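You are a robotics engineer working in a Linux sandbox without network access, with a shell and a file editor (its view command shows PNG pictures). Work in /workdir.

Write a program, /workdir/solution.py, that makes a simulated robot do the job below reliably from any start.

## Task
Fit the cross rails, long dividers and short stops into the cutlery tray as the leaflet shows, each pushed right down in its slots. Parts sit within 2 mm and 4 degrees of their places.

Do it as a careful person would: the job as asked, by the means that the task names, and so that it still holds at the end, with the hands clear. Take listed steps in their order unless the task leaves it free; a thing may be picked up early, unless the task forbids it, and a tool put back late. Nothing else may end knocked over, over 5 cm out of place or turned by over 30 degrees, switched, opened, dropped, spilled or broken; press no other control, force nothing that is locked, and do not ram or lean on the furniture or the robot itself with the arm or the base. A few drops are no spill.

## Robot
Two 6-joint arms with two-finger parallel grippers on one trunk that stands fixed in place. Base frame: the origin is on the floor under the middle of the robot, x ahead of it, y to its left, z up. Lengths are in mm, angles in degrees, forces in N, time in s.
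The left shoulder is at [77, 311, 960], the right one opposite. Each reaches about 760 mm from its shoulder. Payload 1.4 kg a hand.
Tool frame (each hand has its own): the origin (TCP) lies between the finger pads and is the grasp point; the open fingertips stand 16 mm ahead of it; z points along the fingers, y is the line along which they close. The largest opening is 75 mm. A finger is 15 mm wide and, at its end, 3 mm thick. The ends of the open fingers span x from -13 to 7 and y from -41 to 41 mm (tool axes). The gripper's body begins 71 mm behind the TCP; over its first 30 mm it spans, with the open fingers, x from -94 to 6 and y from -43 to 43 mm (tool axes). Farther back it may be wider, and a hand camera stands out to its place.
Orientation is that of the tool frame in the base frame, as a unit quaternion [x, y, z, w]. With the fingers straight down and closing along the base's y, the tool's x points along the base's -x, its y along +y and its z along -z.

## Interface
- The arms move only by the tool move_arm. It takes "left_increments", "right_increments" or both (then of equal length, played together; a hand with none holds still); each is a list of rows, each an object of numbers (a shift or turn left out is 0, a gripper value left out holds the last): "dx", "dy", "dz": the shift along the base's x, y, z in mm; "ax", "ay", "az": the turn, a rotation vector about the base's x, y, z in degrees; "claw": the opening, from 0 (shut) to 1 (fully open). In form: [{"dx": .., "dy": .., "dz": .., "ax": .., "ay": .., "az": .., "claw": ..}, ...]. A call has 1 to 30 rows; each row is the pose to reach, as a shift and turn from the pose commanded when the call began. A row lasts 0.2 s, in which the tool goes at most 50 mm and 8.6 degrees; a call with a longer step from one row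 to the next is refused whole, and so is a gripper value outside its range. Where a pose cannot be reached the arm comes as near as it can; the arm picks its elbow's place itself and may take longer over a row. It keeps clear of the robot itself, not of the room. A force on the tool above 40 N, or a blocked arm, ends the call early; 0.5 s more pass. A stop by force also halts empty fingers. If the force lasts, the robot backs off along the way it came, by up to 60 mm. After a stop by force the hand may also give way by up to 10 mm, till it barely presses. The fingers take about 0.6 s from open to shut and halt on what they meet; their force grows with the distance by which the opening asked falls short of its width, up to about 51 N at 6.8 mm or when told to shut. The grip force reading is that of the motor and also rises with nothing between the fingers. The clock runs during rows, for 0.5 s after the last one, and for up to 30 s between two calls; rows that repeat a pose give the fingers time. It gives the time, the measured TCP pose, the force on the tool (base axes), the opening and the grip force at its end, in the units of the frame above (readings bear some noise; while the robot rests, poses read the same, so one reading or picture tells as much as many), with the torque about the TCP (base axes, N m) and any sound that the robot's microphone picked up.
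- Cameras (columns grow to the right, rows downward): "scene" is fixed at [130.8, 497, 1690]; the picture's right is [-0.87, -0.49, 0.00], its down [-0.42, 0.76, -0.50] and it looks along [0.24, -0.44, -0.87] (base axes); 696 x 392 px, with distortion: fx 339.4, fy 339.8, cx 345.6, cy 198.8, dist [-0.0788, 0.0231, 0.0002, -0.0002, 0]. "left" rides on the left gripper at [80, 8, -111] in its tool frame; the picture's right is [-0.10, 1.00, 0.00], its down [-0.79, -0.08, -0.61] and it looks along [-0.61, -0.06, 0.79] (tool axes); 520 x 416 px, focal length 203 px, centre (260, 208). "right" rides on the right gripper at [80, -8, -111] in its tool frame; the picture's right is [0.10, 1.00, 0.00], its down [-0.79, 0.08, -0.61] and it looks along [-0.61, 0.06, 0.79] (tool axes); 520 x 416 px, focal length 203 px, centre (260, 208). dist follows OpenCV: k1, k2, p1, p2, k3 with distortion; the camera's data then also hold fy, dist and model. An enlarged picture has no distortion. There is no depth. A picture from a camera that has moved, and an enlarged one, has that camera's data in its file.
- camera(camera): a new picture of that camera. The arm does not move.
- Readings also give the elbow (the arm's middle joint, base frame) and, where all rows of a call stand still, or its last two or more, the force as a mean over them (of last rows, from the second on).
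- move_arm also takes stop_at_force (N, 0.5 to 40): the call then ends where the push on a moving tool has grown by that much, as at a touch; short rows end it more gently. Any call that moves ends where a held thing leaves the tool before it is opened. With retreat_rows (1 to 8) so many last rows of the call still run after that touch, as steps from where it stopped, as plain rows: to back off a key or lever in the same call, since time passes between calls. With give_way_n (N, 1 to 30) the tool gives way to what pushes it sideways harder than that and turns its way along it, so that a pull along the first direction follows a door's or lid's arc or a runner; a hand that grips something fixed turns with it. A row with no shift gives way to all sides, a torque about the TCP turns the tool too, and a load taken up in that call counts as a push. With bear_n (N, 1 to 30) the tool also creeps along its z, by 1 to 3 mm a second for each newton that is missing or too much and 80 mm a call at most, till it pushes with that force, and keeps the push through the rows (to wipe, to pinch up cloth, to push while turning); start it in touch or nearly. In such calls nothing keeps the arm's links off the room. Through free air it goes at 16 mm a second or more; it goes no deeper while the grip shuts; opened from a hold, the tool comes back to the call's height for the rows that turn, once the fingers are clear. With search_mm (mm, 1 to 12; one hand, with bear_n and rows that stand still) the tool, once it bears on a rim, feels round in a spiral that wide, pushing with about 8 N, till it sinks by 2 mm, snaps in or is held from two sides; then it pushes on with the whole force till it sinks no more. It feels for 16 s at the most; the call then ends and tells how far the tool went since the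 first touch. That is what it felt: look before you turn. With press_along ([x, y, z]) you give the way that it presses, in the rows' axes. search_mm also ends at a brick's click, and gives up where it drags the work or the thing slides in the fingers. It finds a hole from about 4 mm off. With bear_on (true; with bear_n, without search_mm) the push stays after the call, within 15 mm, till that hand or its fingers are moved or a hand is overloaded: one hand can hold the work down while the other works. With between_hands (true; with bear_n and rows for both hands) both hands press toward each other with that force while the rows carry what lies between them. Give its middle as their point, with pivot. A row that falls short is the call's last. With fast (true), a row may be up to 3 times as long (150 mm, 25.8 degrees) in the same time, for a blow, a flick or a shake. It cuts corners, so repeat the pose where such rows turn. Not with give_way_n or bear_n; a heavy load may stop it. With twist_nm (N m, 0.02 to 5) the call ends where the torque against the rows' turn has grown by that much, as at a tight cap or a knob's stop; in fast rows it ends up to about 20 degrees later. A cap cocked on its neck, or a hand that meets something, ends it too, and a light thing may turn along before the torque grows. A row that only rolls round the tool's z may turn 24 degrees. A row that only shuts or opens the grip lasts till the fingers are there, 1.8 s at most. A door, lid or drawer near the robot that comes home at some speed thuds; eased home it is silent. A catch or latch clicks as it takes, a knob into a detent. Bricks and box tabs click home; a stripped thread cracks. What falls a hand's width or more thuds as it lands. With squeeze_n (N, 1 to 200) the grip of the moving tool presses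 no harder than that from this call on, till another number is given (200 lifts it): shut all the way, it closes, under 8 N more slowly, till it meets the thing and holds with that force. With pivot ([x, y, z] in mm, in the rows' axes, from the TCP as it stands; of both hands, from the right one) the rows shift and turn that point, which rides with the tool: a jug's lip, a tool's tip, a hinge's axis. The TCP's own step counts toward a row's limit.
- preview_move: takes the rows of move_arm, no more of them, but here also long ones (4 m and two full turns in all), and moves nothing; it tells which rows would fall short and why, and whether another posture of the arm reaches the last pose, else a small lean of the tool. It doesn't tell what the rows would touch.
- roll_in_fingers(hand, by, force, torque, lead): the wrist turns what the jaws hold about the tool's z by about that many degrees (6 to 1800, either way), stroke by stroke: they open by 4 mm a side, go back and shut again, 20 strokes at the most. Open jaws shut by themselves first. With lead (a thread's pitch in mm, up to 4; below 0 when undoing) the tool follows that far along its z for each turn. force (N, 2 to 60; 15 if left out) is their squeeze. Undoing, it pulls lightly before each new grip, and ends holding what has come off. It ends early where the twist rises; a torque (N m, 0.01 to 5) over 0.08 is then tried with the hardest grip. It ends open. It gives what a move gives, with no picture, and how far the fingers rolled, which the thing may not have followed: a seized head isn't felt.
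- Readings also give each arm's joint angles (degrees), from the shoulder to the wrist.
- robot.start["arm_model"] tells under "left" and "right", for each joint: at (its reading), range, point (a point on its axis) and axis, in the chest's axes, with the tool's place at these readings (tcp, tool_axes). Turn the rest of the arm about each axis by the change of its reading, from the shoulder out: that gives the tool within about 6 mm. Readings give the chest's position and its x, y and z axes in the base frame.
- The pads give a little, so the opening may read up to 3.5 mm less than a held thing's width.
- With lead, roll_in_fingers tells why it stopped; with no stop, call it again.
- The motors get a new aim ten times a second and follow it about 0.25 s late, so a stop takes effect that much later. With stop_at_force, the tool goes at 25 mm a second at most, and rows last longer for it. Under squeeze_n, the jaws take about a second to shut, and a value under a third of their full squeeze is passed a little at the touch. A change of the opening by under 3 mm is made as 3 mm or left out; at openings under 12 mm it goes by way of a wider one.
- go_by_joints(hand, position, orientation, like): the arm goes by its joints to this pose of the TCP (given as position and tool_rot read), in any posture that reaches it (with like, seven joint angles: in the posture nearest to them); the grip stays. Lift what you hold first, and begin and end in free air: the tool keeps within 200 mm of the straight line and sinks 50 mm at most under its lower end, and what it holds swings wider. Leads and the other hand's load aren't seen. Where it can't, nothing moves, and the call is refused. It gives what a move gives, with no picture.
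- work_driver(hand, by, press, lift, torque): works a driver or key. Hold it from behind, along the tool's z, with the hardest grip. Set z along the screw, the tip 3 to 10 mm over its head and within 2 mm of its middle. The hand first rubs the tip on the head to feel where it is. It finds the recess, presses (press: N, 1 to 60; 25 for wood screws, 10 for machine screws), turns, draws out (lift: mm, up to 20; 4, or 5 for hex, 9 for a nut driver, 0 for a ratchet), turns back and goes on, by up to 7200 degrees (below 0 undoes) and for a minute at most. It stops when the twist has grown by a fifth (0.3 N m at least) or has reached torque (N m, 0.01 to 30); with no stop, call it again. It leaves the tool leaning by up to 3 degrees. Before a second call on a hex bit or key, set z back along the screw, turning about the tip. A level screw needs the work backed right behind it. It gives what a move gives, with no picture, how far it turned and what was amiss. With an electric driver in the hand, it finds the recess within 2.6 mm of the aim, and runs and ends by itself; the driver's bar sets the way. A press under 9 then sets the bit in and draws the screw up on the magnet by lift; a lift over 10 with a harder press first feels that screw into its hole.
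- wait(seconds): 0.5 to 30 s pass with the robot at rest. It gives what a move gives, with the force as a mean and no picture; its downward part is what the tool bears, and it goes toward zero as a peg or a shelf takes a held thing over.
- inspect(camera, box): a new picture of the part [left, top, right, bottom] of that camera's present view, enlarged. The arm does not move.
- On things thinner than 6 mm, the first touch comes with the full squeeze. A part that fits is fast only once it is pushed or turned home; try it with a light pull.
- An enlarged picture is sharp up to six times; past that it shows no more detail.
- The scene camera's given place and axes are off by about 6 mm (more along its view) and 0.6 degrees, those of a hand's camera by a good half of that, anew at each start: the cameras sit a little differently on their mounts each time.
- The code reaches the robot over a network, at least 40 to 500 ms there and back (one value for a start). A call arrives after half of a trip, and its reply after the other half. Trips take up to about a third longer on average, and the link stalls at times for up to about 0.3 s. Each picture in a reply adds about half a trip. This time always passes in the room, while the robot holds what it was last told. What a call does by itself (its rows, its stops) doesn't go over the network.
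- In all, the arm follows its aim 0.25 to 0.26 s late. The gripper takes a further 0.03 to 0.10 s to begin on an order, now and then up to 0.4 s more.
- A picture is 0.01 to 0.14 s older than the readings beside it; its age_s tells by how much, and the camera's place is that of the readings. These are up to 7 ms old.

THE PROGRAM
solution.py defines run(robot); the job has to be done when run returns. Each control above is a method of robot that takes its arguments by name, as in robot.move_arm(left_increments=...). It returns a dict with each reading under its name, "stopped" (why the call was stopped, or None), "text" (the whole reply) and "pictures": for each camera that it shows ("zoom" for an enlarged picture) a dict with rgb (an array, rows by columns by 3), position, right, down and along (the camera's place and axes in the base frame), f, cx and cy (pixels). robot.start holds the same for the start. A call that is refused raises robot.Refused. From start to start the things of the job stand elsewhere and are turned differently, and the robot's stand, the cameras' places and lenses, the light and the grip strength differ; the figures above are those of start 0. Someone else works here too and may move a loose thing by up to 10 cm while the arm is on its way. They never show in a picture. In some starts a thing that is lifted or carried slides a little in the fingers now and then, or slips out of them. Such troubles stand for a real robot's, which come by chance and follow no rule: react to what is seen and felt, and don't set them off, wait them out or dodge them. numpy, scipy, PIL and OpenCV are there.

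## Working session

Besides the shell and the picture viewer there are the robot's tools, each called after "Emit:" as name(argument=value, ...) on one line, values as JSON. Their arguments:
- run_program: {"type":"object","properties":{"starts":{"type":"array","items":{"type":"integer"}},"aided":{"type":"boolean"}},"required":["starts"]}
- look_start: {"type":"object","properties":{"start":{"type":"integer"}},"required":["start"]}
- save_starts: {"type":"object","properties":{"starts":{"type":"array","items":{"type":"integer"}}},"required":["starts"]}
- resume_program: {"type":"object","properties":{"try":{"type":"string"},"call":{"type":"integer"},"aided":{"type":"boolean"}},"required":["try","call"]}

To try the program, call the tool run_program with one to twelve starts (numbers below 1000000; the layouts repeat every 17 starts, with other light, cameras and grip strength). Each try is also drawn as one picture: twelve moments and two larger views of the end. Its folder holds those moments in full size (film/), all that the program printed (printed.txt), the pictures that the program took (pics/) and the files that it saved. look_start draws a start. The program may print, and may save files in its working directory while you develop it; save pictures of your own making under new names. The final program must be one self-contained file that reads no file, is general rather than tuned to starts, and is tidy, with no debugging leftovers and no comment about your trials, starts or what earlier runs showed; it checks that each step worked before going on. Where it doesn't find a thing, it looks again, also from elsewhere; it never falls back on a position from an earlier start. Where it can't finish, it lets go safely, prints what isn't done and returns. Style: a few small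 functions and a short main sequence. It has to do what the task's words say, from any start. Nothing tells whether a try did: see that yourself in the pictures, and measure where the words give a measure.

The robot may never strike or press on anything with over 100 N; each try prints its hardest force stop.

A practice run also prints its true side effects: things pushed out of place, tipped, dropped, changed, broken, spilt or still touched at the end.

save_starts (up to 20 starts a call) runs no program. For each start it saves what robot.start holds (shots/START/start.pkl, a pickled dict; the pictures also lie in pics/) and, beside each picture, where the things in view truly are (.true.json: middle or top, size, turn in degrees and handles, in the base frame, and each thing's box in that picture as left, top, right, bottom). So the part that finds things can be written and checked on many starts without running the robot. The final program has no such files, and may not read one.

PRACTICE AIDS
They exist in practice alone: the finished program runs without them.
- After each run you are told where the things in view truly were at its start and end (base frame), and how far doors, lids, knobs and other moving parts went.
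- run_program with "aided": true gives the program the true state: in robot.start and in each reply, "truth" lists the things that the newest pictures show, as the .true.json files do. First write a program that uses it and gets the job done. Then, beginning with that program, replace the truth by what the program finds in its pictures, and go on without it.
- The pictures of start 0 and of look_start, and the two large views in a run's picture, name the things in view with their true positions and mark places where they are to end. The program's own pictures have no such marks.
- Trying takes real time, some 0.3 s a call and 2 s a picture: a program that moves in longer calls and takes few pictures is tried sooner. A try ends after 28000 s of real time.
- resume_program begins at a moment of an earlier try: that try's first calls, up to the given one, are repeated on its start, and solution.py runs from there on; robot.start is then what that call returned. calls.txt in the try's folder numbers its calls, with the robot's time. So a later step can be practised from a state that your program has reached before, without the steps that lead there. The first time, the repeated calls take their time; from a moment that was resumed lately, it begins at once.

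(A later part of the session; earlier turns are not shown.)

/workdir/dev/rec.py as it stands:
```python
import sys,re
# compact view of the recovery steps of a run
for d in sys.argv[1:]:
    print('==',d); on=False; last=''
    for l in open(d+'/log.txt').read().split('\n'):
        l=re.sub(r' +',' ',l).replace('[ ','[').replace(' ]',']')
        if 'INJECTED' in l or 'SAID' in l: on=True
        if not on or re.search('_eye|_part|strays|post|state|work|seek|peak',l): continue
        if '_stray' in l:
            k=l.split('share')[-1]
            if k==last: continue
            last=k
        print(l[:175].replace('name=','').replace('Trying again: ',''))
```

Emit:
run_program(starts=[5,8,9,123,132], aided=true)

```text
start 5: the program ran to its end; ended at 993 s after 365 calls; force stops 0; side effects: cutlery divider0 on the floor; picture: runs/025_start5/film.png
truly, at the start (base frame, mm): cutlery tray middle [445.0, 35.0, 768.0], turned -90.0 degrees; cross rail middle [445.0, -120.0, 756.0], turned 0.0 degrees; cross rail middle [445.0, -160.0, 756.0], turned 0.0 degrees; long divider middle [445.0, -200.0, 770.0], turned -90.0 degrees; long divider middle [445.0, -240.0, 770.0], turned -90.0 degrees; long divider middle [434.0, -307.0, 765.0], turned -87.0 degrees; short stop middle [363.0, 207.0, 770.0], turned -90.0 degrees; short stop middle [418.0, 207.0, 770.0], turned -90.0 degrees; short stop middle [473.0, 207.0, 770.0], turned -90.0 degrees; short stop middle [528.0, 207.0, 770.0], turned -90.0 degrees; brown mailer right inner wall middle [395.0, 334.0, 741.0], turned to 0.0 degrees (shut 90.0, open 0.0); brown mailer right wall top middle [395.0, 367.0, 741.0], turned to 0.0 degrees (shut 90.0, open 0.0); brown mailer right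 front ear middle [309.0, 410.0, 741.0], turned to -0.0 degrees (shut 90.0, open 0.0); brown mailer right outer wall middle [395.0, 401.0, 741.0], turned to -0.0 degrees (shut 90.0, open 0.0); brown mailer right back ear middle [481.0, 410.0, 741.0], turned to 0.0 degrees (shut 90.0, open 0.0)
truly, at the end (base frame, mm): cutlery tray middle [444.0, 35.0, 768.0], turned -90.0 degrees; cross rail middle [434.0, 35.0, 757.0], turned 90.0 degrees; cross rail middle [354.0, 35.0, 757.0], turned 90.0 degrees; long divider middle [147.0, -352.0, 3.0], turned -162.0 degrees; long divider middle [444.0, -17.0, 771.0], turned -90.0 degrees; long divider middle [444.0, 35.0, 771.0], turned -90.0 degrees; short stop middle [363.0, 207.0, 770.0], turned -90.0 degrees; short stop middle [418.0, 207.0, 770.0], turned -90.0 degrees; short stop middle [473.0, 207.0, 770.0], turned -90.0 degrees; short stop middle [528.0, 207.0, 770.0], turned -90.0 degrees; brown mailer right front ear middle [309.0, 410.0, 741.0], turned to -0.0 degrees (shut 90.0, open 0.0); brown mailer front wall middle [308.0, 520.0, 741.0], turned to 0.0 degrees (shut 90.0, open 0.0); brown mailer right outer wall middle [395.0, 401.0, 741.0], turned to -0.0 degrees (shut 90.0, open 0.0); brown mailer right wall top middle [395.0, 367.0, 741.0], turned to 0.0 degrees (shut 90.0, open 0.0); brown mailer right inner wall middle [395.0, 334.0, 741.0], turned to 0.0 degrees (shut 90.0, open 0.0); brown mailer middle [395.0, 520.0, 741.0], turned -90.0 degrees
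truly, parts that move: brown mailer right inner wall turns from 90 (shut) to 0 (open) degrees: 0 at the start, 0 to 0 on the way, 0 at the end; brown mailer right wall top turns from 90 (shut) to 0 (open) degrees: 0 at the start, 0 to 0 on the way, 0 at the end; brown mailer right front ear turns from 90 (shut) to 0 (open) degrees: -0 at the start, -0 to -0 on the way, -0 at the end; brown mailer right outer wall turns from 90 (shut) to 0 (open) degrees: -0 at the start, -0 to -0 on the way, -0 at the end; brown mailer right back ear turns from 90 (shut) to 0 (open) degrees: 0 at the start, 0 to 0 on the way, 0 at the end; brown mailer front wall turns from 90 (shut) to 0 (open) degrees: 0 at the start, 0 to 0 on the way, 0 at the end; brown mailer right lid wing turns from 90 (shut) to 0 (open) degrees: 0 at the start, 0 to 0 on the way, 0 at the end; brown mailer back wall turns from 90 (shut) to 0 (open) degrees: -0 at the start, -0 to -0 on the way, -0 at the end
[151] Trying again: a long divider slipped out of the fingers.
[270] Trying again: a long divider slipped out of the fingers.
[363] Stopped: no long divider is to be seen.
[365] Not fitted: 1 long divider, 4 short stop

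start 8: the program crashed; ended at 1110 s after 563 calls; force stops 0; side effects: cutlery stop2 is still touched; picture: runs/025_start8/film.png
truly, at the start (base frame, mm): cutlery tray middle [445.0, 35.0, 768.0], turned -90.0 degrees; cross rail middle [445.0, -120.0, 756.0], turned 0.0 degrees; cross rail middle [445.0, -160.0, 756.0], turned 0.0 degrees; long divider middle [445.0, -200.0, 770.0], turned -90.0 degrees; long divider middle [445.0, -240.0, 770.0], turned -90.0 degrees; long divider middle [445.0, -280.0, 770.0], turned -90.0 degrees; short stop middle [363.0, 207.0, 770.0], turned -90.0 degrees; short stop middle [418.0, 207.0, 770.0], turned -90.0 degrees; short stop middle [473.0, 207.0, 770.0], turned -90.0 degrees; short stop middle [528.0, 207.0, 770.0], turned -90.0 degrees; brown mailer front wall middle [308.0, 520.0, 741.0], turned to 0.0 degrees (shut 90.0, open 0.0); brown mailer right front ear middle [309.0, 410.0, 741.0], turned to -0.0 degrees (shut 90.0, open 0.0); brown mailer middle [395.0, 520.0, 741.0], turned -90.0 degrees; brown mailer right outer wall middle [395.0, 401.0, 741.0], turned to -0.0 degrees (shut 90.0, open 0.0); brown mailer left front ear middle [309.0, 630.0, 741.0], turned to -0.0 degrees (shut 90.0, open 0.0); brown mailer right wall top middle [395.0, 367.0, 741.0], turned to 0.0 degrees (shut 90.0, open 0.0)
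truly, at the end (base frame, mm): cutlery tray middle [445.0, 35.0, 768.0], turned -90.0 degrees; cross rail middle [435.0, 35.0, 757.0], turned 90.0 degrees; cross rail middle [355.0, 35.0, 757.0], turned 90.0 degrees; long divider middle [445.0, 35.0, 771.0], turned -90.0 degrees; long divider middle [444.0, 86.0, 771.0], turned -90.0 degrees; long divider middle [445.0, -16.0, 771.0], turned -90.0 degrees; short stop middle [363.0, 207.0, 770.0], turned -90.0 degrees; short stop middle [495.0, -43.0, 772.0], turned -90.0 degrees; short stop middle [523.0, 11.0, 845.0], turned -91.0 degrees; short stop middle [539.0, 113.0, 772.0], turned -90.0 degrees; cutlery tray leaflet middle [757.0, -97.0, 873.0], turned -88.0 degrees; brown mailer right inner wall middle [395.0, 334.0, 741.0], turned to 0.0 degrees (shut 90.0, open 0.0); brown mailer right wall top middle [395.0, 367.0, 741.0], turned to 0.0 degrees (shut 90.0, open 0.0); brown mailer right back ear middle [481.0, 410.0, 741.0], turned to 0.0 degrees (shut 90.0, open 0.0); brown mailer right outer wall middle [395.0, 401.0, 741.0], turned to -0.0 degrees (shut 90.0, open 0.0); brown mailer right lid wing middle [568.0, 420.0, 741.0], turned to 0.0 degrees (shut 90.0, open 0.0)
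truly, parts that move: brown mailer front wall turns from 90 (shut) to 0 (open) degrees: 0 at the start, 0 to 0 on the way, 0 at the end; brown mailer right front ear turns from 90 (shut) to 0 (open) degrees: -0 at the start, -0 to -0 on the way, -0 at the end; brown mailer right outer wall turns from 90 (shut) to 0 (open) degrees: -0 at the start, -0 to -0 on the way, -0 at the end; brown mailer left front ear turns from 90 (shut) to 0 (open) degrees: -0 at the start, -0 to -0 on the way, -0 at the end; brown mailer right wall top turns from 90 (shut) to 0 (open) degrees: 0 at the start, 0 to 0 on the way, 0 at the end; brown mailer right inner wall turns from 90 (shut) to 0 (open) degrees: 0 at the start, 0 to 0 on the way, 0 at the end; brown mailer right back ear turns from 90 (shut) to 0 (open) degrees: 0 at the start, 0 to 0 on the way, 0 at the end; brown mailer right lid wing turns from 90 (shut) to 0 (open) degrees: 0 at the start, 0 to 0 on the way, 0 at the end
vider slipped out of the fingers.
[289] Trying again: a long divider slipped out of the fingers.
[394] Trying again: a short stop slipped out of the fingers.
[534] Trying again: a short stop slipped out of the fingers.
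Traceback (most recent call last):
  File "solution.py", line 1720, in run
    main(robot)
    ~~~~^^^^^^^
  File "solution.py", line 1584, in run
    fill_tray(cell)
    ~~~~~~~~~^^^^^^
  File "solution.py", line 1575, in fill_tray
    fill_seats(cell, STOP)
    ~~~~~~~~~~^^^^^^^^^^^^
  File "solution.py", line 1561, in fill_seats
    try_plan(cell, next_plan(cell, shape))
    ~~~~~~~~^^^^^^^^^^^^^^^^^^^^^^^^^^^^^^
  File "solution.py", line 1551, in try_plan
    fit(cell, plan)
    ~~~^^^^^^^^^^^^
  File "solution.py", line 1808, in fit
    _fit(cell, plan)
    ~~~~^^^^^^^^^^^^
  File "solution.py", line 1527, in fit
    insert(cell, plan)
    ~~~~~~^^^^^^^^^^^^
  File "solution.py", line 1431, in insert
    watch(cell, plan, 4)
    ~~~~~^^^^^^^^^^^^^^^
  File "solution.py", line 1335, in watch
    if cell.see_part(part, views, arm.tool, spread, *lattice, 0.15) > 0.5 + doubt / 16:
       ~~~~~~~~~~~~~^^^^^^^^^^^^^^^^^^^^^^^^^^^^^^^^^^^^^^^^^^^^^^^
  File "solution.py", line 884, in see_part
    share, motion = match(views, [part], self.things, frame, spread, *lattice)
                    ~~~~~^^^^^^^^^^^^^^^^^^^^^^^^^^^^^^^^^^^^^^^^^^^^^^^^^^^^^
  File "solution.py", line 315, in match
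    starts = [np.zeros(6)] + (likely_starts(edges, frame, reach, stride) if np.any(reach) else [])
                              ~~~~~~~~~~~~~^^^^^^^^^^^^^^^^^^^^^^^^^^^^^
  File "solution.py", line 302, in likely_starts
    rise = ((sample(view.soft, pixels + aside) - sample(view.soft, pixels - aside)) * steps[chosen]).sum(-1)
             ~~~~~~^^^^^^^^^^^^^^^^^^^^^^^^^^^
  File "solution.py", line 197, in sample
    return cv2.remap(image, pixels[..., 0], pixels[..., 1], cv2.INTER_LINEAR, borderMode=cv2.BORDER_REPLICATE)
           ~~~~~~~~~^^^^^^^^^^^^^^^^^^^^^^^^^^^^^^^^^^^^^^^^^^^^^^^^^^^^^^^^^^^^^^^^^^^^^^^^^^^^^^^^^^^^^^^^^^
cv2.error: OpenCV(4.12.0) /io/opencv/modules/imgproc/src/imgwarp.cpp:1713: error: (-215:Assertion failed) dst.cols < SHRT_MAX && dst.rows < SHRT_MAX && src.cols < SHRT_MAX && src.rows < SHRT_MAX in function 'remap'

start 9: the program crashed; ended at 147 s after 51 calls; force stops 0; side effects: cutlery rail1 is still touched; picture: runs/025_start9/film.png
truly, at the start (base frame, mm): cutlery tray middle [345.0, -165.0, 768.0], turned -90.0 degrees; cross rail middle [345.0, -320.0, 756.0], turned 0.0 degrees; cross rail middle [329.0, -360.0, 756.0], turned 0.0 degrees; long divider middle [345.0, -400.0, 770.0], turned -90.0 degrees; long divider middle [345.0, -440.0, 770.0], turned -90.0 degrees; long divider middle [386.0, -504.0, 765.0], turned -91.0 degrees; short stop middle [263.0, 7.0, 770.0], turned -90.0 degrees; short stop middle [318.0, 7.0, 770.0], turned -90.0 degrees; short stop middle [373.0, 7.0, 770.0], turned -90.0 degrees; short stop middle [428.0, 7.0, 770.0], turned -90.0 degrees; brown mailer middle [295.0, 320.0, 741.0], turned -90.0 degrees; brown mailer back wall middle [382.0, 320.0, 741.0],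 turned to -0.0 degrees (shut 90.0, open 0.0); brown mailer left outer wall middle [295.0, 439.0, 741.0], turned to -0.0 degrees (shut 90.0, open 0.0); brown mailer left back ear middle [381.0, 430.0, 741.0], turned to 0.0 degrees (shut 90.0, open 0.0); brown mailer front wall middle [208.0, 320.0, 741.0], turned to 0.0 degrees (shut 90.0, open 0.0); brown mailer left wall top middle [295.0, 473.0, 741.0], turned to 0.0 degrees (shut 90.0, open 0.0)
truly, at the end (base frame, mm): cutlery tray middle [345.0, -165.0, 768.0], turned -90.0 degrees; cross rail middle [345.0, -320.0, 756.0], turned 0.0 degrees; cross rail middle [257.0, -167.0, 830.0], turned 89.0 degrees; long divider middle [345.0, -400.0, 770.0], turned -90.0 degrees; long divider middle [345.0, -440.0, 770.0], turned -90.0 degrees; long divider middle [386.0, -504.0, 765.0], turned -91.0 degrees; short stop middle [263.0, 7.0, 770.0], turned -90.0 degrees; short stop middle [318.0, 7.0, 770.0], turned -90.0 degrees; short stop middle [373.0, 7.0, 770.0], turned -90.0 degrees; short stop middle [428.0, 7.0, 770.0], turned -90.0 degrees; brown mailer right inner wall middle [295.0, 134.0, 741.0], turned to 0.0 degrees (shut 90.0, open 0.0); brown mailer right outer wall middle [295.0, 201.0, 741.0], turned to -0.0 degrees (shut 90.0, open 0.0); brown mailer right back ear middle [381.0, 210.0, 741.0], turned to 0.0 degrees (shut 90.0, open 0.0); brown mailer right front ear middle [209.0, 210.0, 741.0], turned to -0.0 degrees (shut 90.0, open 0.0); brown mailer right lid wing middle [468.0, 221.0, 741.0], turned to 0.0 degrees (shut 90.0, open 0.0); brown mailer middle [295.0, 320.0, 741.0], turned -90.0 degrees
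truly, parts that move: brown mailer back wall turns from 90 (shut) to 0 (open) degrees: -0 at the start, -0 to -0 on the way, -0 at the end; brown mailer left outer wall turns from 90 (shut) to 0 (open) degrees: -0 at the start, -0 to -0 on the way, -0 at the end; brown mailer left back ear turns from 90 (shut) to 0 (open) degrees: 0 at the start, 0 to 0 on the way, 0 at the end; brown mailer front wall turns from 90 (shut) to 0 (open) degrees: 0 at the start, 0 to 0 on the way, 0 at the end; brown mailer left wall top turns from 90 (shut) to 0 (open) degrees: 0 at the start, 0 to 0 on the way, 0 at the end; brown mailer right outer wall turns from 90 (shut) to 0 (open) degrees: -0 at the start, -0 to -0 on the way, -0 at the end; brown mailer right wall top turns from 90 (shut) to 0 (open) degrees: 0 at the start, 0 to 0 on the way, 0 at the end; brown mailer right back ear turns from 90 (shut) to 0 (open) degrees: 0 at the start, 0 to 0 on the way, 0 at the end
Traceback (most recent call last):
  File "solution.py", line 1720, in run
    main(robot)
    ~~~~^^^^^^^
  File "solution.py", line 1584, in run
    fill_tray(cell)
    ~~~~~~~~~^^^^^^
  File "solution.py", line 1569, in fill_tray
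    fill_seats(cell, RAIL)
    ~~~~~~~~~~^^^^^^^^^^^^
  File "solution.py", line 1561, in fill_seats
    try_plan(cell, next_plan(cell, shape))
    ~~~~~~~~^^^^^^^^^^^^^^^^^^^^^^^^^^^^^^
  File "solution.py", line 1551, in try_plan
    fit(cell, plan)
    ~~~^^^^^^^^^^^^
  File "solution.py", line 1808, in fit
    _fit(cell, plan)
    ~~~~^^^^^^^^^^^^
  File "solution.py", line 1527, in fit
    insert(cell, plan)
    ~~~~~~^^^^^^^^^^^^
  File "solution.py", line 1431, in insert
    watch(cell, plan, 4)
    ~~~~~^^^^^^^^^^^^^^^
  File "solution.py", line 1335, in watch
    if cell.see_part(part, views, arm.tool, spread, *lattice, 0.15) > 0.5 + doubt / 16:
       ~~~~~~~~~~~~~^^^^^^^^^^^^^^^^^^^^^^^^^^^^^^^^^^^^^^^^^^^^^^^
  File "solution.py", line 884, in see_part
    share, motion = match(views, [part], self.things, frame, spread, *lattice)
                    ~~~~~^^^^^^^^^^^^^^^^^^^^^^^^^^^^^^^^^^^^^^^^^^^^^^^^^^^^^
  File "solution.py", line 315, in match
    starts = [np.zeros(6)] + (likely_starts(edges, frame, reach, stride) if np.any(reach) else [])
                              ~~~~~~~~~~~~~^^^^^^^^^^^^^^^^^^^^^^^^^^^^^
  File "solution.py", line 302, in likely_starts
    rise = ((sample(view.soft, pixels + aside) - sample(view.soft, pixels - aside)) * steps[chosen]).sum(-1)
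             ~~~~~~^^^^^^^^^^^^^^^^^^^^^^^^^^^
  File "solution.py", line 197, in sample
    return cv2.remap(image, pixels[..., 0], pixels[..., 1], cv2.INTER_LINEAR, borderMode=cv2.BORDER_REPLICATE)
           ~~~~~~~~~^^^^^^^^^^^^^^^^^^^^^^^^^^^^^^^^^^^^^^^^^^^^^^^^^^^^^^^^^^^^^^^^^^^^^^^^^^^^^^^^^^^^^^^^^^
cv2.error: OpenCV(4.12.0) /io/opencv/modules/imgproc/src/imgwarp.cpp:1713: error: (-215:Assertion failed) dst.cols < SHRT_MAX && dst.rows < SHRT_MAX && src.cols < SHRT_MAX && src.rows < SHRT_MAX in function 'remap'

start 123: the program crashed; ended at 185 s after 70 calls; force stops 0; side effects: cutlery rail1 is still touched; picture: runs/025_start123/film.png
truly, at the start (base frame, mm): cutlery tray middle [545.0, 35.0, 768.0], turned -90.0 degrees; cross rail middle [545.0, -120.0, 756.0], turned 0.0 degrees; cross rail middle [545.0, -160.0, 756.0], turned 0.0 degrees; long divider middle [545.0, -200.0, 770.0], turned -90.0 degrees; long divider middle [545.0, -240.0, 770.0], turned -90.0 degrees; long divider middle [514.0, -312.0, 765.0], turned -92.0 degrees; short stop middle [463.0, 207.0, 770.0], turned -90.0 degrees; short stop middle [518.0, 207.0, 770.0], turned -90.0 degrees; short stop middle [573.0, 207.0, 770.0], turned -90.0 degrees; short stop middle [628.0, 207.0, 770.0], turned -90.0 degrees; brown mailer front wall middle [408.0, 520.0, 741.0], turned to 0.0 degrees (shut 90.0, open 0.0); brown mailer right front ear middle [409.0, 410.0, 741.0], turned to -0.0 degrees (shut 90.0, open 0.0); brown mailer left front ear middle [409.0, 630.0, 741.0], turned to -0.0 degrees (shut 90.0, open 0.0); brown mailer middle [495.0, 520.0, 741.0], turned -90.0 degrees; brown mailer right outer wall middle [495.0, 401.0, 741.0], turned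 to -0.0 degrees (shut 90.0, open 0.0); brown mailer right wall top middle [495.0, 367.0, 741.0], turned to 0.0 degrees (shut 90.0, open 0.0)
truly, at the end (base frame, mm): cutlery tray middle [545.0, 35.0, 768.0], turned -90.0 degrees; cross rail middle [545.0, -120.0, 756.0], turned 0.0 degrees; cross rail middle [468.0, 18.0, 893.0], turned 114.0 degrees; long divider middle [545.0, -200.0, 770.0], turned -90.0 degrees; long divider middle [545.0, -240.0, 770.0], turned -90.0 degrees; long divider middle [514.0, -312.0, 765.0], turned -92.0 degrees; short stop middle [463.0, 207.0, 770.0], turned -90.0 degrees; short stop middle [518.0, 207.0, 770.0], turned -90.0 degrees; short stop middle [573.0, 207.0, 770.0], turned -90.0 degrees; short stop middle [628.0, 207.0, 770.0], turned -90.0 degrees; brown mailer right inner wall middle [495.0, 334.0, 741.0], turned to 0.0 degrees (shut 90.0, open 0.0); brown mailer right wall top middle [495.0, 367.0, 741.0], turned to 0.0 degrees (shut 90.0, open 0.0); brown mailer right outer wall middle [495.0, 401.0, 741.0], turned to -0.0 degrees (shut 90.0, open 0.0); brown mailer right back ear middle [581.0, 410.0, 741.0], turned to 0.0 degrees (shut 90.0, open 0.0); brown mailer right front ear middle [409.0, 410.0, 741.0], turned to -0.0 degrees (shut 90.0, open 0.0); cutlery tray leaflet middle [843.0, 31.0, 873.0], turned -100.0 degrees
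truly, parts that move: brown mailer front wall turns from 90 (shut) to 0 (open) degrees: 0 at the start, 0 to 0 on the way, 0 at the end; brown mailer right front ear turns from 90 (shut) to 0 (open) degrees: -0 at the start, -0 to -0 on the way, -0 at the end; brown mailer left front ear turns from 90 (shut) to 0 (open) degrees: -0 at the start, -0 to -0 on the way, -0 at the end; brown mailer right outer wall turns from 90 (shut) to 0 (open) degrees: -0 at the start, -0 to -0 on the way, -0 at the end; brown mailer right wall top turns from 90 (shut) to 0 (open) degrees: 0 at the start, 0 to 0 on the way, 0 at the end; brown mailer right inner wall turns from 90 (shut) to 0 (open) degrees: 0 at the start, 0 to 0 on the way, 0 at the end; brown mailer right back ear turns from 90 (shut) to 0 (open) degrees: 0 at the start, 0 to 0 on the way, 0 at the end; brown mailer right lid wing turns from 90 (shut) to 0 (open) degrees: 0 at the start, 0 to 0 on the way, 0 at the end
[42] Trying again: a cross rail slipped out of the fingers.
Traceback (most recent call last):
  File "solution.py", line 1720, in run
    main(robot)
    ~~~~^^^^^^^
  File "solution.py", line 1584, in run
    fill_tray(cell)
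    ~~~~~~~~~^^^^^^
  File "solution.py", line 1569, in fill_tray
    fill_seats(cell, RAIL)
    ~~~~~~~~~~^^^^^^^^^^^^
  File "solution.py", line 1561, in fill_seats
    try_plan(cell, next_plan(cell, shape))
    ~~~~~~~~^^^^^^^^^^^^^^^^^^^^^^^^^^^^^^
  File "solution.py", line 1551, in try_plan
    fit(cell, plan)
    ~~~^^^^^^^^^^^^
  File "solution.py", line 1808, in fit
    _fit(cell, plan)
    ~~~~^^^^^^^^^^^^
  File "solution.py", line 1526, in fit
    (hand_over if plan.giver else pick)(cell, plan)
    ~~~~~~~~~~~~~~~~~~~~~~~~~~~~~~~~~~~^^^^^^^^^^^^
  File "solution.py", line 1282, in hand_over
    watch(cell, giver, 4)
    ~~~~~^^^^^^^^^^^^^^^^
  File "solution.py", line 1335, in watch
    if cell.see_part(part, views, arm.tool, spread, *lattice, 0.15) > 0.5 + doubt / 16:
       ~~~~~~~~~~~~~^^^^^^^^^^^^^^^^^^^^^^^^^^^^^^^^^^^^^^^^^^^^^^^
  File "solution.py", line 884, in see_part
    share, motion = match(views, [part], self.things, frame, spread, *lattice)
                    ~~~~~^^^^^^^^^^^^^^^^^^^^^^^^^^^^^^^^^^^^^^^^^^^^^^^^^^^^^
  File "solution.py", line 315, in match
    starts = [np.zeros(6)] + (likely_starts(edges, frame, reach, stride) if np.any(reach) else [])
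                              ~~~~~~~~~~~~~^^^^^^^^^^^^^^^^^^^^^^^^^^^^^
  File "solution.py", line 302, in likely_starts
    rise = ((sample(view.soft, pixels + aside) - sample(view.soft, pixels - aside)) * steps[chosen]).sum(-1)
             ~~~~~~^^^^^^^^^^^^^^^^^^^^^^^^^^^
  File "solution.py", line 197, in sample
    return cv2.remap(image, pixels[..., 0], pixels[..., 1], cv2.INTER_LINEAR, borderMode=cv2.BORDER_REPLICATE)
           ~~~~~~~~~^^^^^^^^^^^^^^^^^^^^^^^^^^^^^^^^^^^^^^^^^^^^^^^^^^^^^^^^^^^^^^^^^^^^^^^^^^^^^^^^^^^^^^^^^^
cv2.error: OpenCV(4.12.0) /io/opencv/modules/imgproc/src/imgwarp.cpp:1713: error: (-215:Assertion failed) dst.cols < SHRT_MAX && dst.rows < SHRT_MAX && src.cols < SHRT_MAX && src.rows < SHRT_MAX in function 'remap'

start 132: the program crashed; ended at 177 s after 85 calls; force stops 0; side effects: cutlery rail0 is still touched; picture: runs/025_start132/film.png
truly, at the start (base frame, mm): cutlery tray middle [396.0, 163.0, 768.0], turned -45.0 degrees; cross rail middle [506.0, 53.0, 756.0], turned 45.0 degrees; cross rail middle [534.0, 25.0, 756.0], turned 45.0 degrees; long divider middle [562.0, -3.0, 770.0], turned -45.0 degrees; long divider middle [590.0, -32.0, 770.0], turned -45.0 degrees; long divider middle [619.0, -60.0, 770.0], turned -45.0 degrees; short stop middle [216.0, 226.0, 770.0], turned -45.0 degrees; short stop middle [255.0, 265.0, 770.0], turned -45.0 degrees; short stop middle [294.0, 304.0, 770.0], turned -45.0 degrees; short stop middle [333.0, 343.0, 770.0], turned -45.0 degrees; brown mailer right inner wall middle [149.0, 339.0, 741.0], turned to 0.0 degrees (shut 90.0, open 0.0); brown mailer right wall top middle [126.0, 362.0, 741.0], turned to 0.0 degrees (shut 90.0, open 0.0); brown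 mailer right outer wall middle [102.0, 386.0, 741.0], turned to -0.0 degrees (shut 90.0, open 0.0); brown mailer right back ear middle [156.0, 453.0, 741.0], turned to 0.0 degrees (shut 90.0, open 0.0); cutlery tray leaflet middle [619.0, 380.0, 873.0], turned -30.0 degrees; brown mailer right lid wing middle [210.0, 522.0, 741.0], turned to 0.0 degrees (shut 90.0, open 0.0)
truly, at the end (base frame, mm): cutlery tray middle [396.0, 163.0, 768.0], turned -45.0 degrees; cross rail middle [386.0, 151.0, 828.0], turned 134.0 degrees; cross rail middle [332.0, 99.0, 757.0], turned 135.0 degrees; long divider middle [562.0, -3.0, 770.0], turned -45.0 degrees; long divider middle [590.0, -32.0, 770.0], turned -45.0 degrees; long divider middle [619.0, -60.0, 770.0], turned -45.0 degrees; short stop middle [216.0, 226.0, 770.0], turned -45.0 degrees; short stop middle [255.0, 265.0, 770.0], turned -45.0 degrees; short stop middle [294.0, 304.0, 770.0], turned -45.0 degrees; short stop middle [333.0, 343.0, 770.0], turned -45.0 degrees; brown mailer right inner wall middle [149.0, 339.0, 741.0], turned to 0.0 degrees (shut 90.0, open 0.0); cutlery tray leaflet middle [619.0, 380.0, 873.0], turned -30.0 degrees; brown mailer right wall top middle [126.0, 362.0, 741.0], turned to 0.0 degrees (shut 90.0, open 0.0); brown mailer right outer wall middle [102.0, 386.0, 741.0], turned to -0.0 degrees (shut 90.0, open 0.0); brown mailer right back ear middle [156.0, 453.0, 741.0], turned to 0.0 degrees (shut 90.0, open 0.0); brown mailer right lid wing middle [210.0, 522.0, 741.0], turned to 0.0 degrees (shut 90.0, open 0.0)
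truly, parts that move: brown mailer right inner wall turns from 90 (shut) to 0 (open) degrees: 0 at the start, 0 to 0 on the way, 0 at the end; brown mailer right wall top turns from 90 (shut) to 0 (open) degrees: 0 at the start, 0 to 0 on the way, 0 at the end; brown mailer right outer wall turns from 90 (shut) to 0 (open) degrees: -0 at the start, -0 to -0 on the way, -0 at the end; brown mailer right back ear turns from 90 (shut) to 0 (open) degrees: 0 at the start, 0 to 0 on the way, 0 at the end; brown mailer right lid wing turns from 90 (shut) to 0 (open) degrees: 0 at the start, 0 to 0 on the way, 0 at the end; brown mailer lid turns from 90 (shut) to 0 (open) degrees: -0 at the start, -0 to -0 on the way, -0 at the end; brown mailer right front ear turns from 90 (shut) to 0 (open) degrees: -0 at the start, -0 to -0 on the way, -0 at the end
Traceback (most recent call last):
  File "solution.py", line 1720, in run
    main(robot)
    ~~~~^^^^^^^
  File "solution.py", line 1584, in run
    fill_tray(cell)
    ~~~~~~~~~^^^^^^
  File "solution.py", line 1569, in fill_tray
    fill_seats(cell, RAIL)
    ~~~~~~~~~~^^^^^^^^^^^^
  File "solution.py", line 1561, in fill_seats
    try_plan(cell, next_plan(cell, shape))
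    ~~~~~~~~^^^^^^^^^^^^^^^^^^^^^^^^^^^^^^
  File "solution.py", line 1551, in try_plan
    fit(cell, plan)
    ~~~^^^^^^^^^^^^
  File "solution.py", line 1808, in fit
    _fit(cell, plan)
    ~~~~^^^^^^^^^^^^
  File "solution.py", line 1527, in fit
    insert(cell, plan)
    ~~~~~~^^^^^^^^^^^^
  File "solution.py", line 1431, in insert
    watch(cell, plan, 4)
    ~~~~~^^^^^^^^^^^^^^^
  File "solution.py", line 1335, in watch
    if cell.see_part(part, views, arm.tool, spread, *lattice, 0.15) > 0.5 + doubt / 16:
       ~~~~~~~~~~~~~^^^^^^^^^^^^^^^^^^^^^^^^^^^^^^^^^^^^^^^^^^^^^^^
  File "solution.py", line 884, in see_part
    share, motion = match(views, [part], self.things, frame, spread, *lattice)
                    ~~~~~^^^^^^^^^^^^^^^^^^^^^^^^^^^^^^^^^^^^^^^^^^^^^^^^^^^^^
  File "solution.py", line 315, in match
    starts = [np.zeros(6)] + (likely_starts(edges, frame, reach, stride) if np.any(reach) else [])
                              ~~~~~~~~~~~~~^^^^^^^^^^^^^^^^^^^^^^^^^^^^^
  File "solution.py", line 302, in likely_starts
    rise = ((sample(view.soft, pixels + aside) - sample(view.soft, pixels - aside)) * steps[chosen]).sum(-1)
             ~~~~~~^^^^^^^^^^^^^^^^^^^^^^^^^^^
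  File "solution.py", line 197, in sample
    return cv2.remap(image, pixels[..., 0], pixels[..., 1], cv2.INTER_LINEAR, borderMode=cv2.BORDER_REPLICATE)
           ~~~~~~~~~^^^^^^^^^^^^^^^^^^^^^^^^^^^^^^^^^^^^^^^^^^^^^^^^^^^^^^^^^^^^^^^^^^^^^^^^^^^^^^^^^^^^^^^^^^
cv2.error: OpenCV(4.12.0) /io/opencv/modules/imgproc/src/imgwarp.cpp:1713: error: (-215:Assertion failed) dst.cols < SHRT_MAX && dst.rows < SHRT_MAX && src.cols < SHRT_MAX && src.rows < SHRT_MAX in function 'remap'
```

```bash
cd /workdir; python3 dev/rec.py runs/025_start5 | cut -c1-170 | head -40; python3 dev/rec.py runs/025_start8 | cut -c1-150 | grep -v shut;  python3 dev/rec.py runs/025_start123 | cut -c1-150
```

```text
== runs/025_start5
INJECTED drop at [-2. -78. 81. -0. 0. -0.]
[151] SAID a long divider slipped out of the fingers.
[164] stayed share=0.17 best=0.88
[164] d210_stray.jpg share=0.88 at=[-13.2 -156.3 22.2 -108.9 0.1 0.1] err=[-0.2 1.4 1.1 108.9 115.]
[164] shove shift=[-115. -2.2 0.] spot=[140.3 -146.9 17.2] cost=56.76 arm=right heading=-30.0 lean=40.0
[188] stayed share=0.84 best=0.8
[188] d280_stray.jpg share=0.84 at=[-119.6 -156.9 21.7 -111.9 -0.3 -0.3] err=[0.4 -0.7 -0.6 111.9 113.]
[188] shove shift=[-115. -2.5 -0.] spot=[33.9 -147.4 17.3] cost=83.79 arm=right heading=-60.0 lean=0.0
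[196] NOTE None ['heard: thud, thud, thud']
[210] stayed share=0.15 best=0.45
[210] d350_stray.jpg share=0.45 at=[-126.8 -270.1 80.5 11.9 39.7 -162.7] err=[-130. -6.8 72.5 28.4 0.]
[221] stayed share=0.09 best=0.5
[221] d419_stray.jpg share=0.5 at=[-158.6 -274.8 68.4 -7.4 8.6 10.3] err=[-156.2 3.7 62.9 11.3 0.]
[233] stayed share=0.13 best=0.56
[233] d488_stray.jpg share=0.56 at=[-143.9 -374.7 20.8 32.6 4.2 -19.9] err=[-134.5 -46.1 16.9 32.7 0.]
[245] found long divider share=0.1 views=1 at=[429. 375. 744. 0. 0. 68.9] err=[-8. 583.7 -1. 0. 0. 67.7]
[249] found long divider share=0.01 views=1 at=[432. 462. 744. 0. 0. 45.2] err=[-3.3 670.7 -1. 0. 0. 44.]
[254] found long divider share=0.1 views=1 at=[435. 465. 744. 0. 0. 45.2] err=[-0.2 673.6 -1. 0. 0. 44.]
[254] ===== long divider arm=right cost=2.28 seat=[0. 0.] width=6.0 lean=15.0 giver=0
[262] shut miss=[0.3 0.2 0.1 -0.2 0.2 0.] w=5.2
INJECTED drop at [4. 1. 65. 0. -0. -0.]
[270] SAID a long divider slipped out of the fingers.
[284] stayed share=0.41 best=0.95
[284] d577_stray.jpg share=0.95 at=[-0.2 0. 6.1 0.1 0.2 0.] err=[-1.1 -0. 0.1 0.2 0.]
[288] found long divider share=0.0 views=0 at=[651. -252. 744. 0. 0. 0.6] err=[206.3 -4.5 -1. 0. 0. -0.2]
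[292] found long divider share=0.0 views=0 at=[654. -252. 744. 0. 0. 0.6] err=[209.3 -4.6 -1. 0. 0. -0.2]
[296] found long divider share=0.12 views=2 at=[429. 372. 744. 0. 0. 68.9] err=[-7.5 347.3 -2. 0. 0. 68.1]
[296] found long divider share=0.0 views=0 at=[654. -252. 744. 0. 0. 0.6] err=[209.3 -4.6 -1. 0. 0. -0.2]
[300] found long divider share=0.01 views=1 at=[435. 459. 744. 0. 0. 45.2] err=[-0.4 434.2 -2. 0. 0. 44.4]
[305] found long divider share=0.01 views=1 at=[435. 459. 744. 0. 0. 45.2] err=[-0.4 434.2 -2. 0. 0. 44.4]
[305] found long divider share=0.0 views=0 at=[654. -252. 744. 0. 0. 0.6] err=[209.3 -4.6 -1. 0. 0. -0.2]
[305] found long divider share=0.27 views=1 at=[339. 282. 744. 0. 0. 90.] err=[-98.7 258.5 -2. 0. 0. 89.2]
[305] ===== long divider arm=right cost=0.64 seat=[0. -51.5] width=6.0 lean=5.0 giver=0
[313] shut miss=[-0.5 0.5 -1. -0.1 -0.1 -0.] w=5.2
[346] found long divider share=0.0 views=0 at=[396. -306. 744. 0. 0. -78.8] err=[-37.1 11. 4. 0. 0. -82.8]
[346] found long divider share=0.27 views=1 at=[468. -321. 744. 0. 0. 84.2] err=[33.7 -8.9 4. 0. 0. 80.2]
[350] found long divider share=0.0 views=0 at=[396. -312. 744. 0. 0. -78.8] err=[-37.5 5. 4. 0. 0. -82.8]
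[350] found long divider share=0.25 views=2 at=[471. -303. 744. 0. 0. 84.2] err=[38. 8.8 4. 0. 0. 80.2]
[350] found long divider share=0.12 views=1 at=[498. -342. 744. 0. 0. -78.8] err=[62.2 -31.9 4. 0. 0. -82.8]
== runs/025_start8
INJECTED drop at [-13. -179. 72. -0. 1. 10.]
[38] SAID a cross rail slipped out of the fingers.
[51] stayed share=0.14 best=0.87
[51] d082_stray.jpg share=0.87 at=[-4.6 -193.5 17.3 -90. 5.2 -5.6] err=[-0.3 0.4 -0.7 90.1 90.]
[51] ===== cross rail arm=left cost=17.23 seat=[-90. 0.] width=10.0 lean=0.0 giver=22.0
[109] ===== cross rail arm=right cost=2.47 seat=[-10. 0.] width=10.0 lean=15.0 giver=0
[147] ===== long divider arm=left cost=24.23 seat=[0. 51.5] width=6.0 lean=30.0 giver=6.0
[150] NOTE None ["right hand out of reach, approached as far as the arm can: row 23 (row 23: the arm would meet the robot's body; short by 4.0 mm and 
INJECTED drop at [21. -92. 100. -4. -5. -122.]
[161] SAID a long divider slipped out of the fingers.
[178] stayed share=0.1 best=0.39
[178] d223_stray.jpg share=0.39 at=[22.8 -141.3 9. -31.9 84.4 -120.5] err=[65.6 5.3 -41.8 70.8 90.]
[189] stayed share=0.1 best=0.74
[189] d292_stray.jpg share=0.74 at=[-11.5 -184.1 59.2 -86.4 -31.6 30.9] err=[0.4 0.1 -0. 90.5 90.]
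[189] ===== long divider arm=left cost=17.04 seat=[0. 51.5] width=6.0 lean=15.0 giver=50.0
[243] ===== long divider arm=right cost=1.9 seat=[0. 0.] width=6.0 lean=15.0 giver=0
INJECTED drop at [-2. -6. 49. -1. 1. 0.]
[264] SAID a long divider slipped out of the fingers.
[278] stayed share=0.34 best=0.94
[278] d406_stray.jpg share=0.94 at=[-0.1 0.5 6.2 0.6 0.1 0.1] err=[-0.1 0.2 0.2 0.6 0.]
[278] ===== long divider arm=right cost=0.62 seat=[0. -51.5] width=6.0 lean=5.0 giver=0
INJECTED drop at [3. -319. 79. -0. 1. 0.]
[289] SAID a long divider slipped out of the fingers.
[301] stayed share=0.13 best=0.55
[301] d478_stray.jpg share=0.55 at=[-22.7 -292.3 19.5 96.5 19.3 16.8] err=[-0.2 -1.2 0.1 97.9 90.]
[310] stayed share=0.15 best=0.54
[310] d547_stray.jpg share=0.54 at=[-21.1 -294.6 17.5 86.3 17.8 18.] err=[1.6 -3.6 2.5 87.6 90.]
[319] stayed share=0.14 best=0.75
[319] d616_stray.jpg share=0.75 at=[-21.8 -292.8 15.4 87.6 17.5 17.9] err=[0.8 -1.9 -0.1 88.9 90.]
[319] ===== long divider arm=left cost=19.54 seat=[0. -51.5] width=6.0 lean=15.0 giver=50.0
[377] ===== short stop arm=left cost=11.59 seat=[95. 77.2] width=6.0 lean=45.0 giver=0
INJECTED drop at [83. 78. 66. -0. -0. 90.]
[394] SAID a short stop slipped out of the fingers.
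[409] stayed share=0.34 best=0.7
[409] d728_stray.jpg share=0.7 at=[89.5 77.5 47.5 -20.2 -29.8 97.8] err=[-0.1 -0.1 -0.2 31.6 32.]
[409] ===== short stop arm=right cost=3.98 seat=[50. -77.2] width=6.0 lean=30.0 giver=0
[456] ===== short stop arm=left cost=11.26 seat=[95. 77.2] width=6.0 lean=45.0 giver=0
[519] ===== short stop arm=left cost=4.49 seat=[50. 25.8] width=6.0 lean=35.0 giver=0
INJECTED drop at [24. 174. 67. 1. 0. 90.]
[534] SAID a short stop slipped out of the fingers.
[547] stayed share=0.24 best=0.85
[547] d892_stray.jpg share=0.85 at=[28.6 170.5 4.1 0.2 -0.1 -90.3] err=[0.5 0.5 -0.9 0.2 0.]
[547] ===== short stop arm=left cost=11.25 seat=[95. -25.8] width=56.0 lean=40.0 giver=0

== runs/025_start123
INJECTED drop at [-87. -2. 79. -1. -0. 89.]
[42] SAID a cross rail slipped out of the fingers.
[56] stayed share=0.17 best=0.84
[56] d088_stray.jpg share=0.84 at=[-71.2 -14. 36.6 64.4 60.8 45.7] err=[0.2 -0.4 -0.5 85.5 85.]
[56] ===== cross rail arm=left cost=19.57 seat=[-90. 0.] width=10.0 lean=15.0 giver=22.0
[64] shut miss=[0.5 0.2 0.1 -0.1 0.1 -0.1] w=20.8
```

```bash
cd /workdir/dev; ls -la . src; wc -l src/*; cat build.py
```

```text
.:
total 120
drwxr-xr-x 3 agent agent  4096 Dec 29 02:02 .
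drwxr-xr-x 7 agent agent  4096 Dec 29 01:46 ..
-rw-r--r-- 1 agent agent  2076 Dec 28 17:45 base.py
-rw-r--r-- 1 agent agent   605 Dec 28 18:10 build.py
-rw-r--r-- 1 agent agent   850 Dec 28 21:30 data.py
-rw-r--r-- 1 agent agent  5563 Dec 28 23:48 dbg.py
-rw-r--r-- 1 agent agent  1125 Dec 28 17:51 draw.py
-rw-r--r-- 1 agent agent   172 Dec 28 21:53 ed.py
-rw-r--r-- 1 agent agent  3386 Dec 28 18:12 exp1.py
-rw-r--r-- 1 agent agent  1403 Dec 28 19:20 exp2.py
-rw-r--r-- 1 agent agent  2841 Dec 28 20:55 exp3.py
-rw-r--r-- 1 agent agent  1230 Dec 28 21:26 exp5.py
-rw-r--r-- 1 agent agent   186 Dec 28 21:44 exp6.py
-rw-r--r-- 1 agent agent  1542 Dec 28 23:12 exp7.py
-rw-r--r-- 1 agent agent   372 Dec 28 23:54 exp8.py
-rw-r--r-- 1 agent agent   923 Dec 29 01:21 exp9.py
-rw-r--r-- 1 agent agent    19 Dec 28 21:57 full.py
-rw-r--r-- 1 agent agent  1215 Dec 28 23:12 inject.py
-rw-r--r-- 1 agent agent  2897 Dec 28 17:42 kin.py
-rw-r--r-- 1 agent agent   643 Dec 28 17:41 mont.py
-rw-r--r-- 1 agent agent  1055 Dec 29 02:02 plans.py
-rw-r--r-- 1 agent agent   564 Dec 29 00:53 rec.py
-rw-r--r-- 1 agent agent  3910 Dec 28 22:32 sim.py
drwxr-xr-x 2 agent agent  4096 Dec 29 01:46 src
-rw-r--r-- 1 agent agent   862 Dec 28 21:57 st.py
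-rw-r--r-- 1 agent agent  1183 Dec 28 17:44 util.py
-rw-r--r-- 1 agent agent 11996 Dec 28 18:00 vis.py

src:
total 104
drwxr-xr-x 2 agent agent  4096 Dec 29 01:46 .
drwxr-xr-x 3 agent agent  4096 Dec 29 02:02 ..
-rw-r--r-- 1 agent agent  5822 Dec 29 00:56 a_geometry.py
-rw-r--r-- 1 agent agent  9651 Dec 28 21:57 b_vision.py
-rw-r--r-- 1 agent agent  5036 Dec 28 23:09 b_wsearch.py
-rw-r--r-- 1 agent agent  3602 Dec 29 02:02 b_xstray.py
-rw-r--r-- 1 agent agent 12049 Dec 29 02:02 c_arm.py
-rw-r--r-- 1 agent agent  8725 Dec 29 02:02 d_cell.py
-rw-r--r-- 1 agent agent  7434 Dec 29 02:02 d_survey.py
-rw-r--r-- 1 agent agent 10553 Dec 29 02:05 e_plan.py
-rw-r--r-- 1 agent agent 13365 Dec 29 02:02 f_skills.py
-rw-r--r-- 1 agent agent  2305 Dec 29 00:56 g_main.py
  147 src/a_geometry.py
  168 src/b_vision.py
   98 src/b_wsearch.py
   52 src/b_xstray.py
  236 src/c_arm.py
  181 src/d_cell.py
  149 src/d_survey.py
  190 src/e_plan.py
  283 src/f_skills.py
   68 src/g_main.py
 1572 total
import sys,glob,os
d=os.path.dirname(os.path.abspath(__file__))
def source(extra=()):
    parts=[open(f).read().strip() for f in sorted(glob.glob(d+'/src/*.py'))]+[open(d+'/'+e).read().strip() for e in extra]
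    return '\n\n\n'.join(parts)+'\n'
def module(extra=()):
    import types
    open('/tmp/built.py','w').write(source(extra))
    m=types.ModuleType('built'); exec(compile(source(extra),'/tmp/built.py','exec'),m.__dict__); return m
if __name__=='__main__':
    s=source(sys.argv[1:]); compile(s,'solution.py','exec')
    open(d+'/../solution.py','w').write(s); print(len(s.split('\n')),'lines')
```

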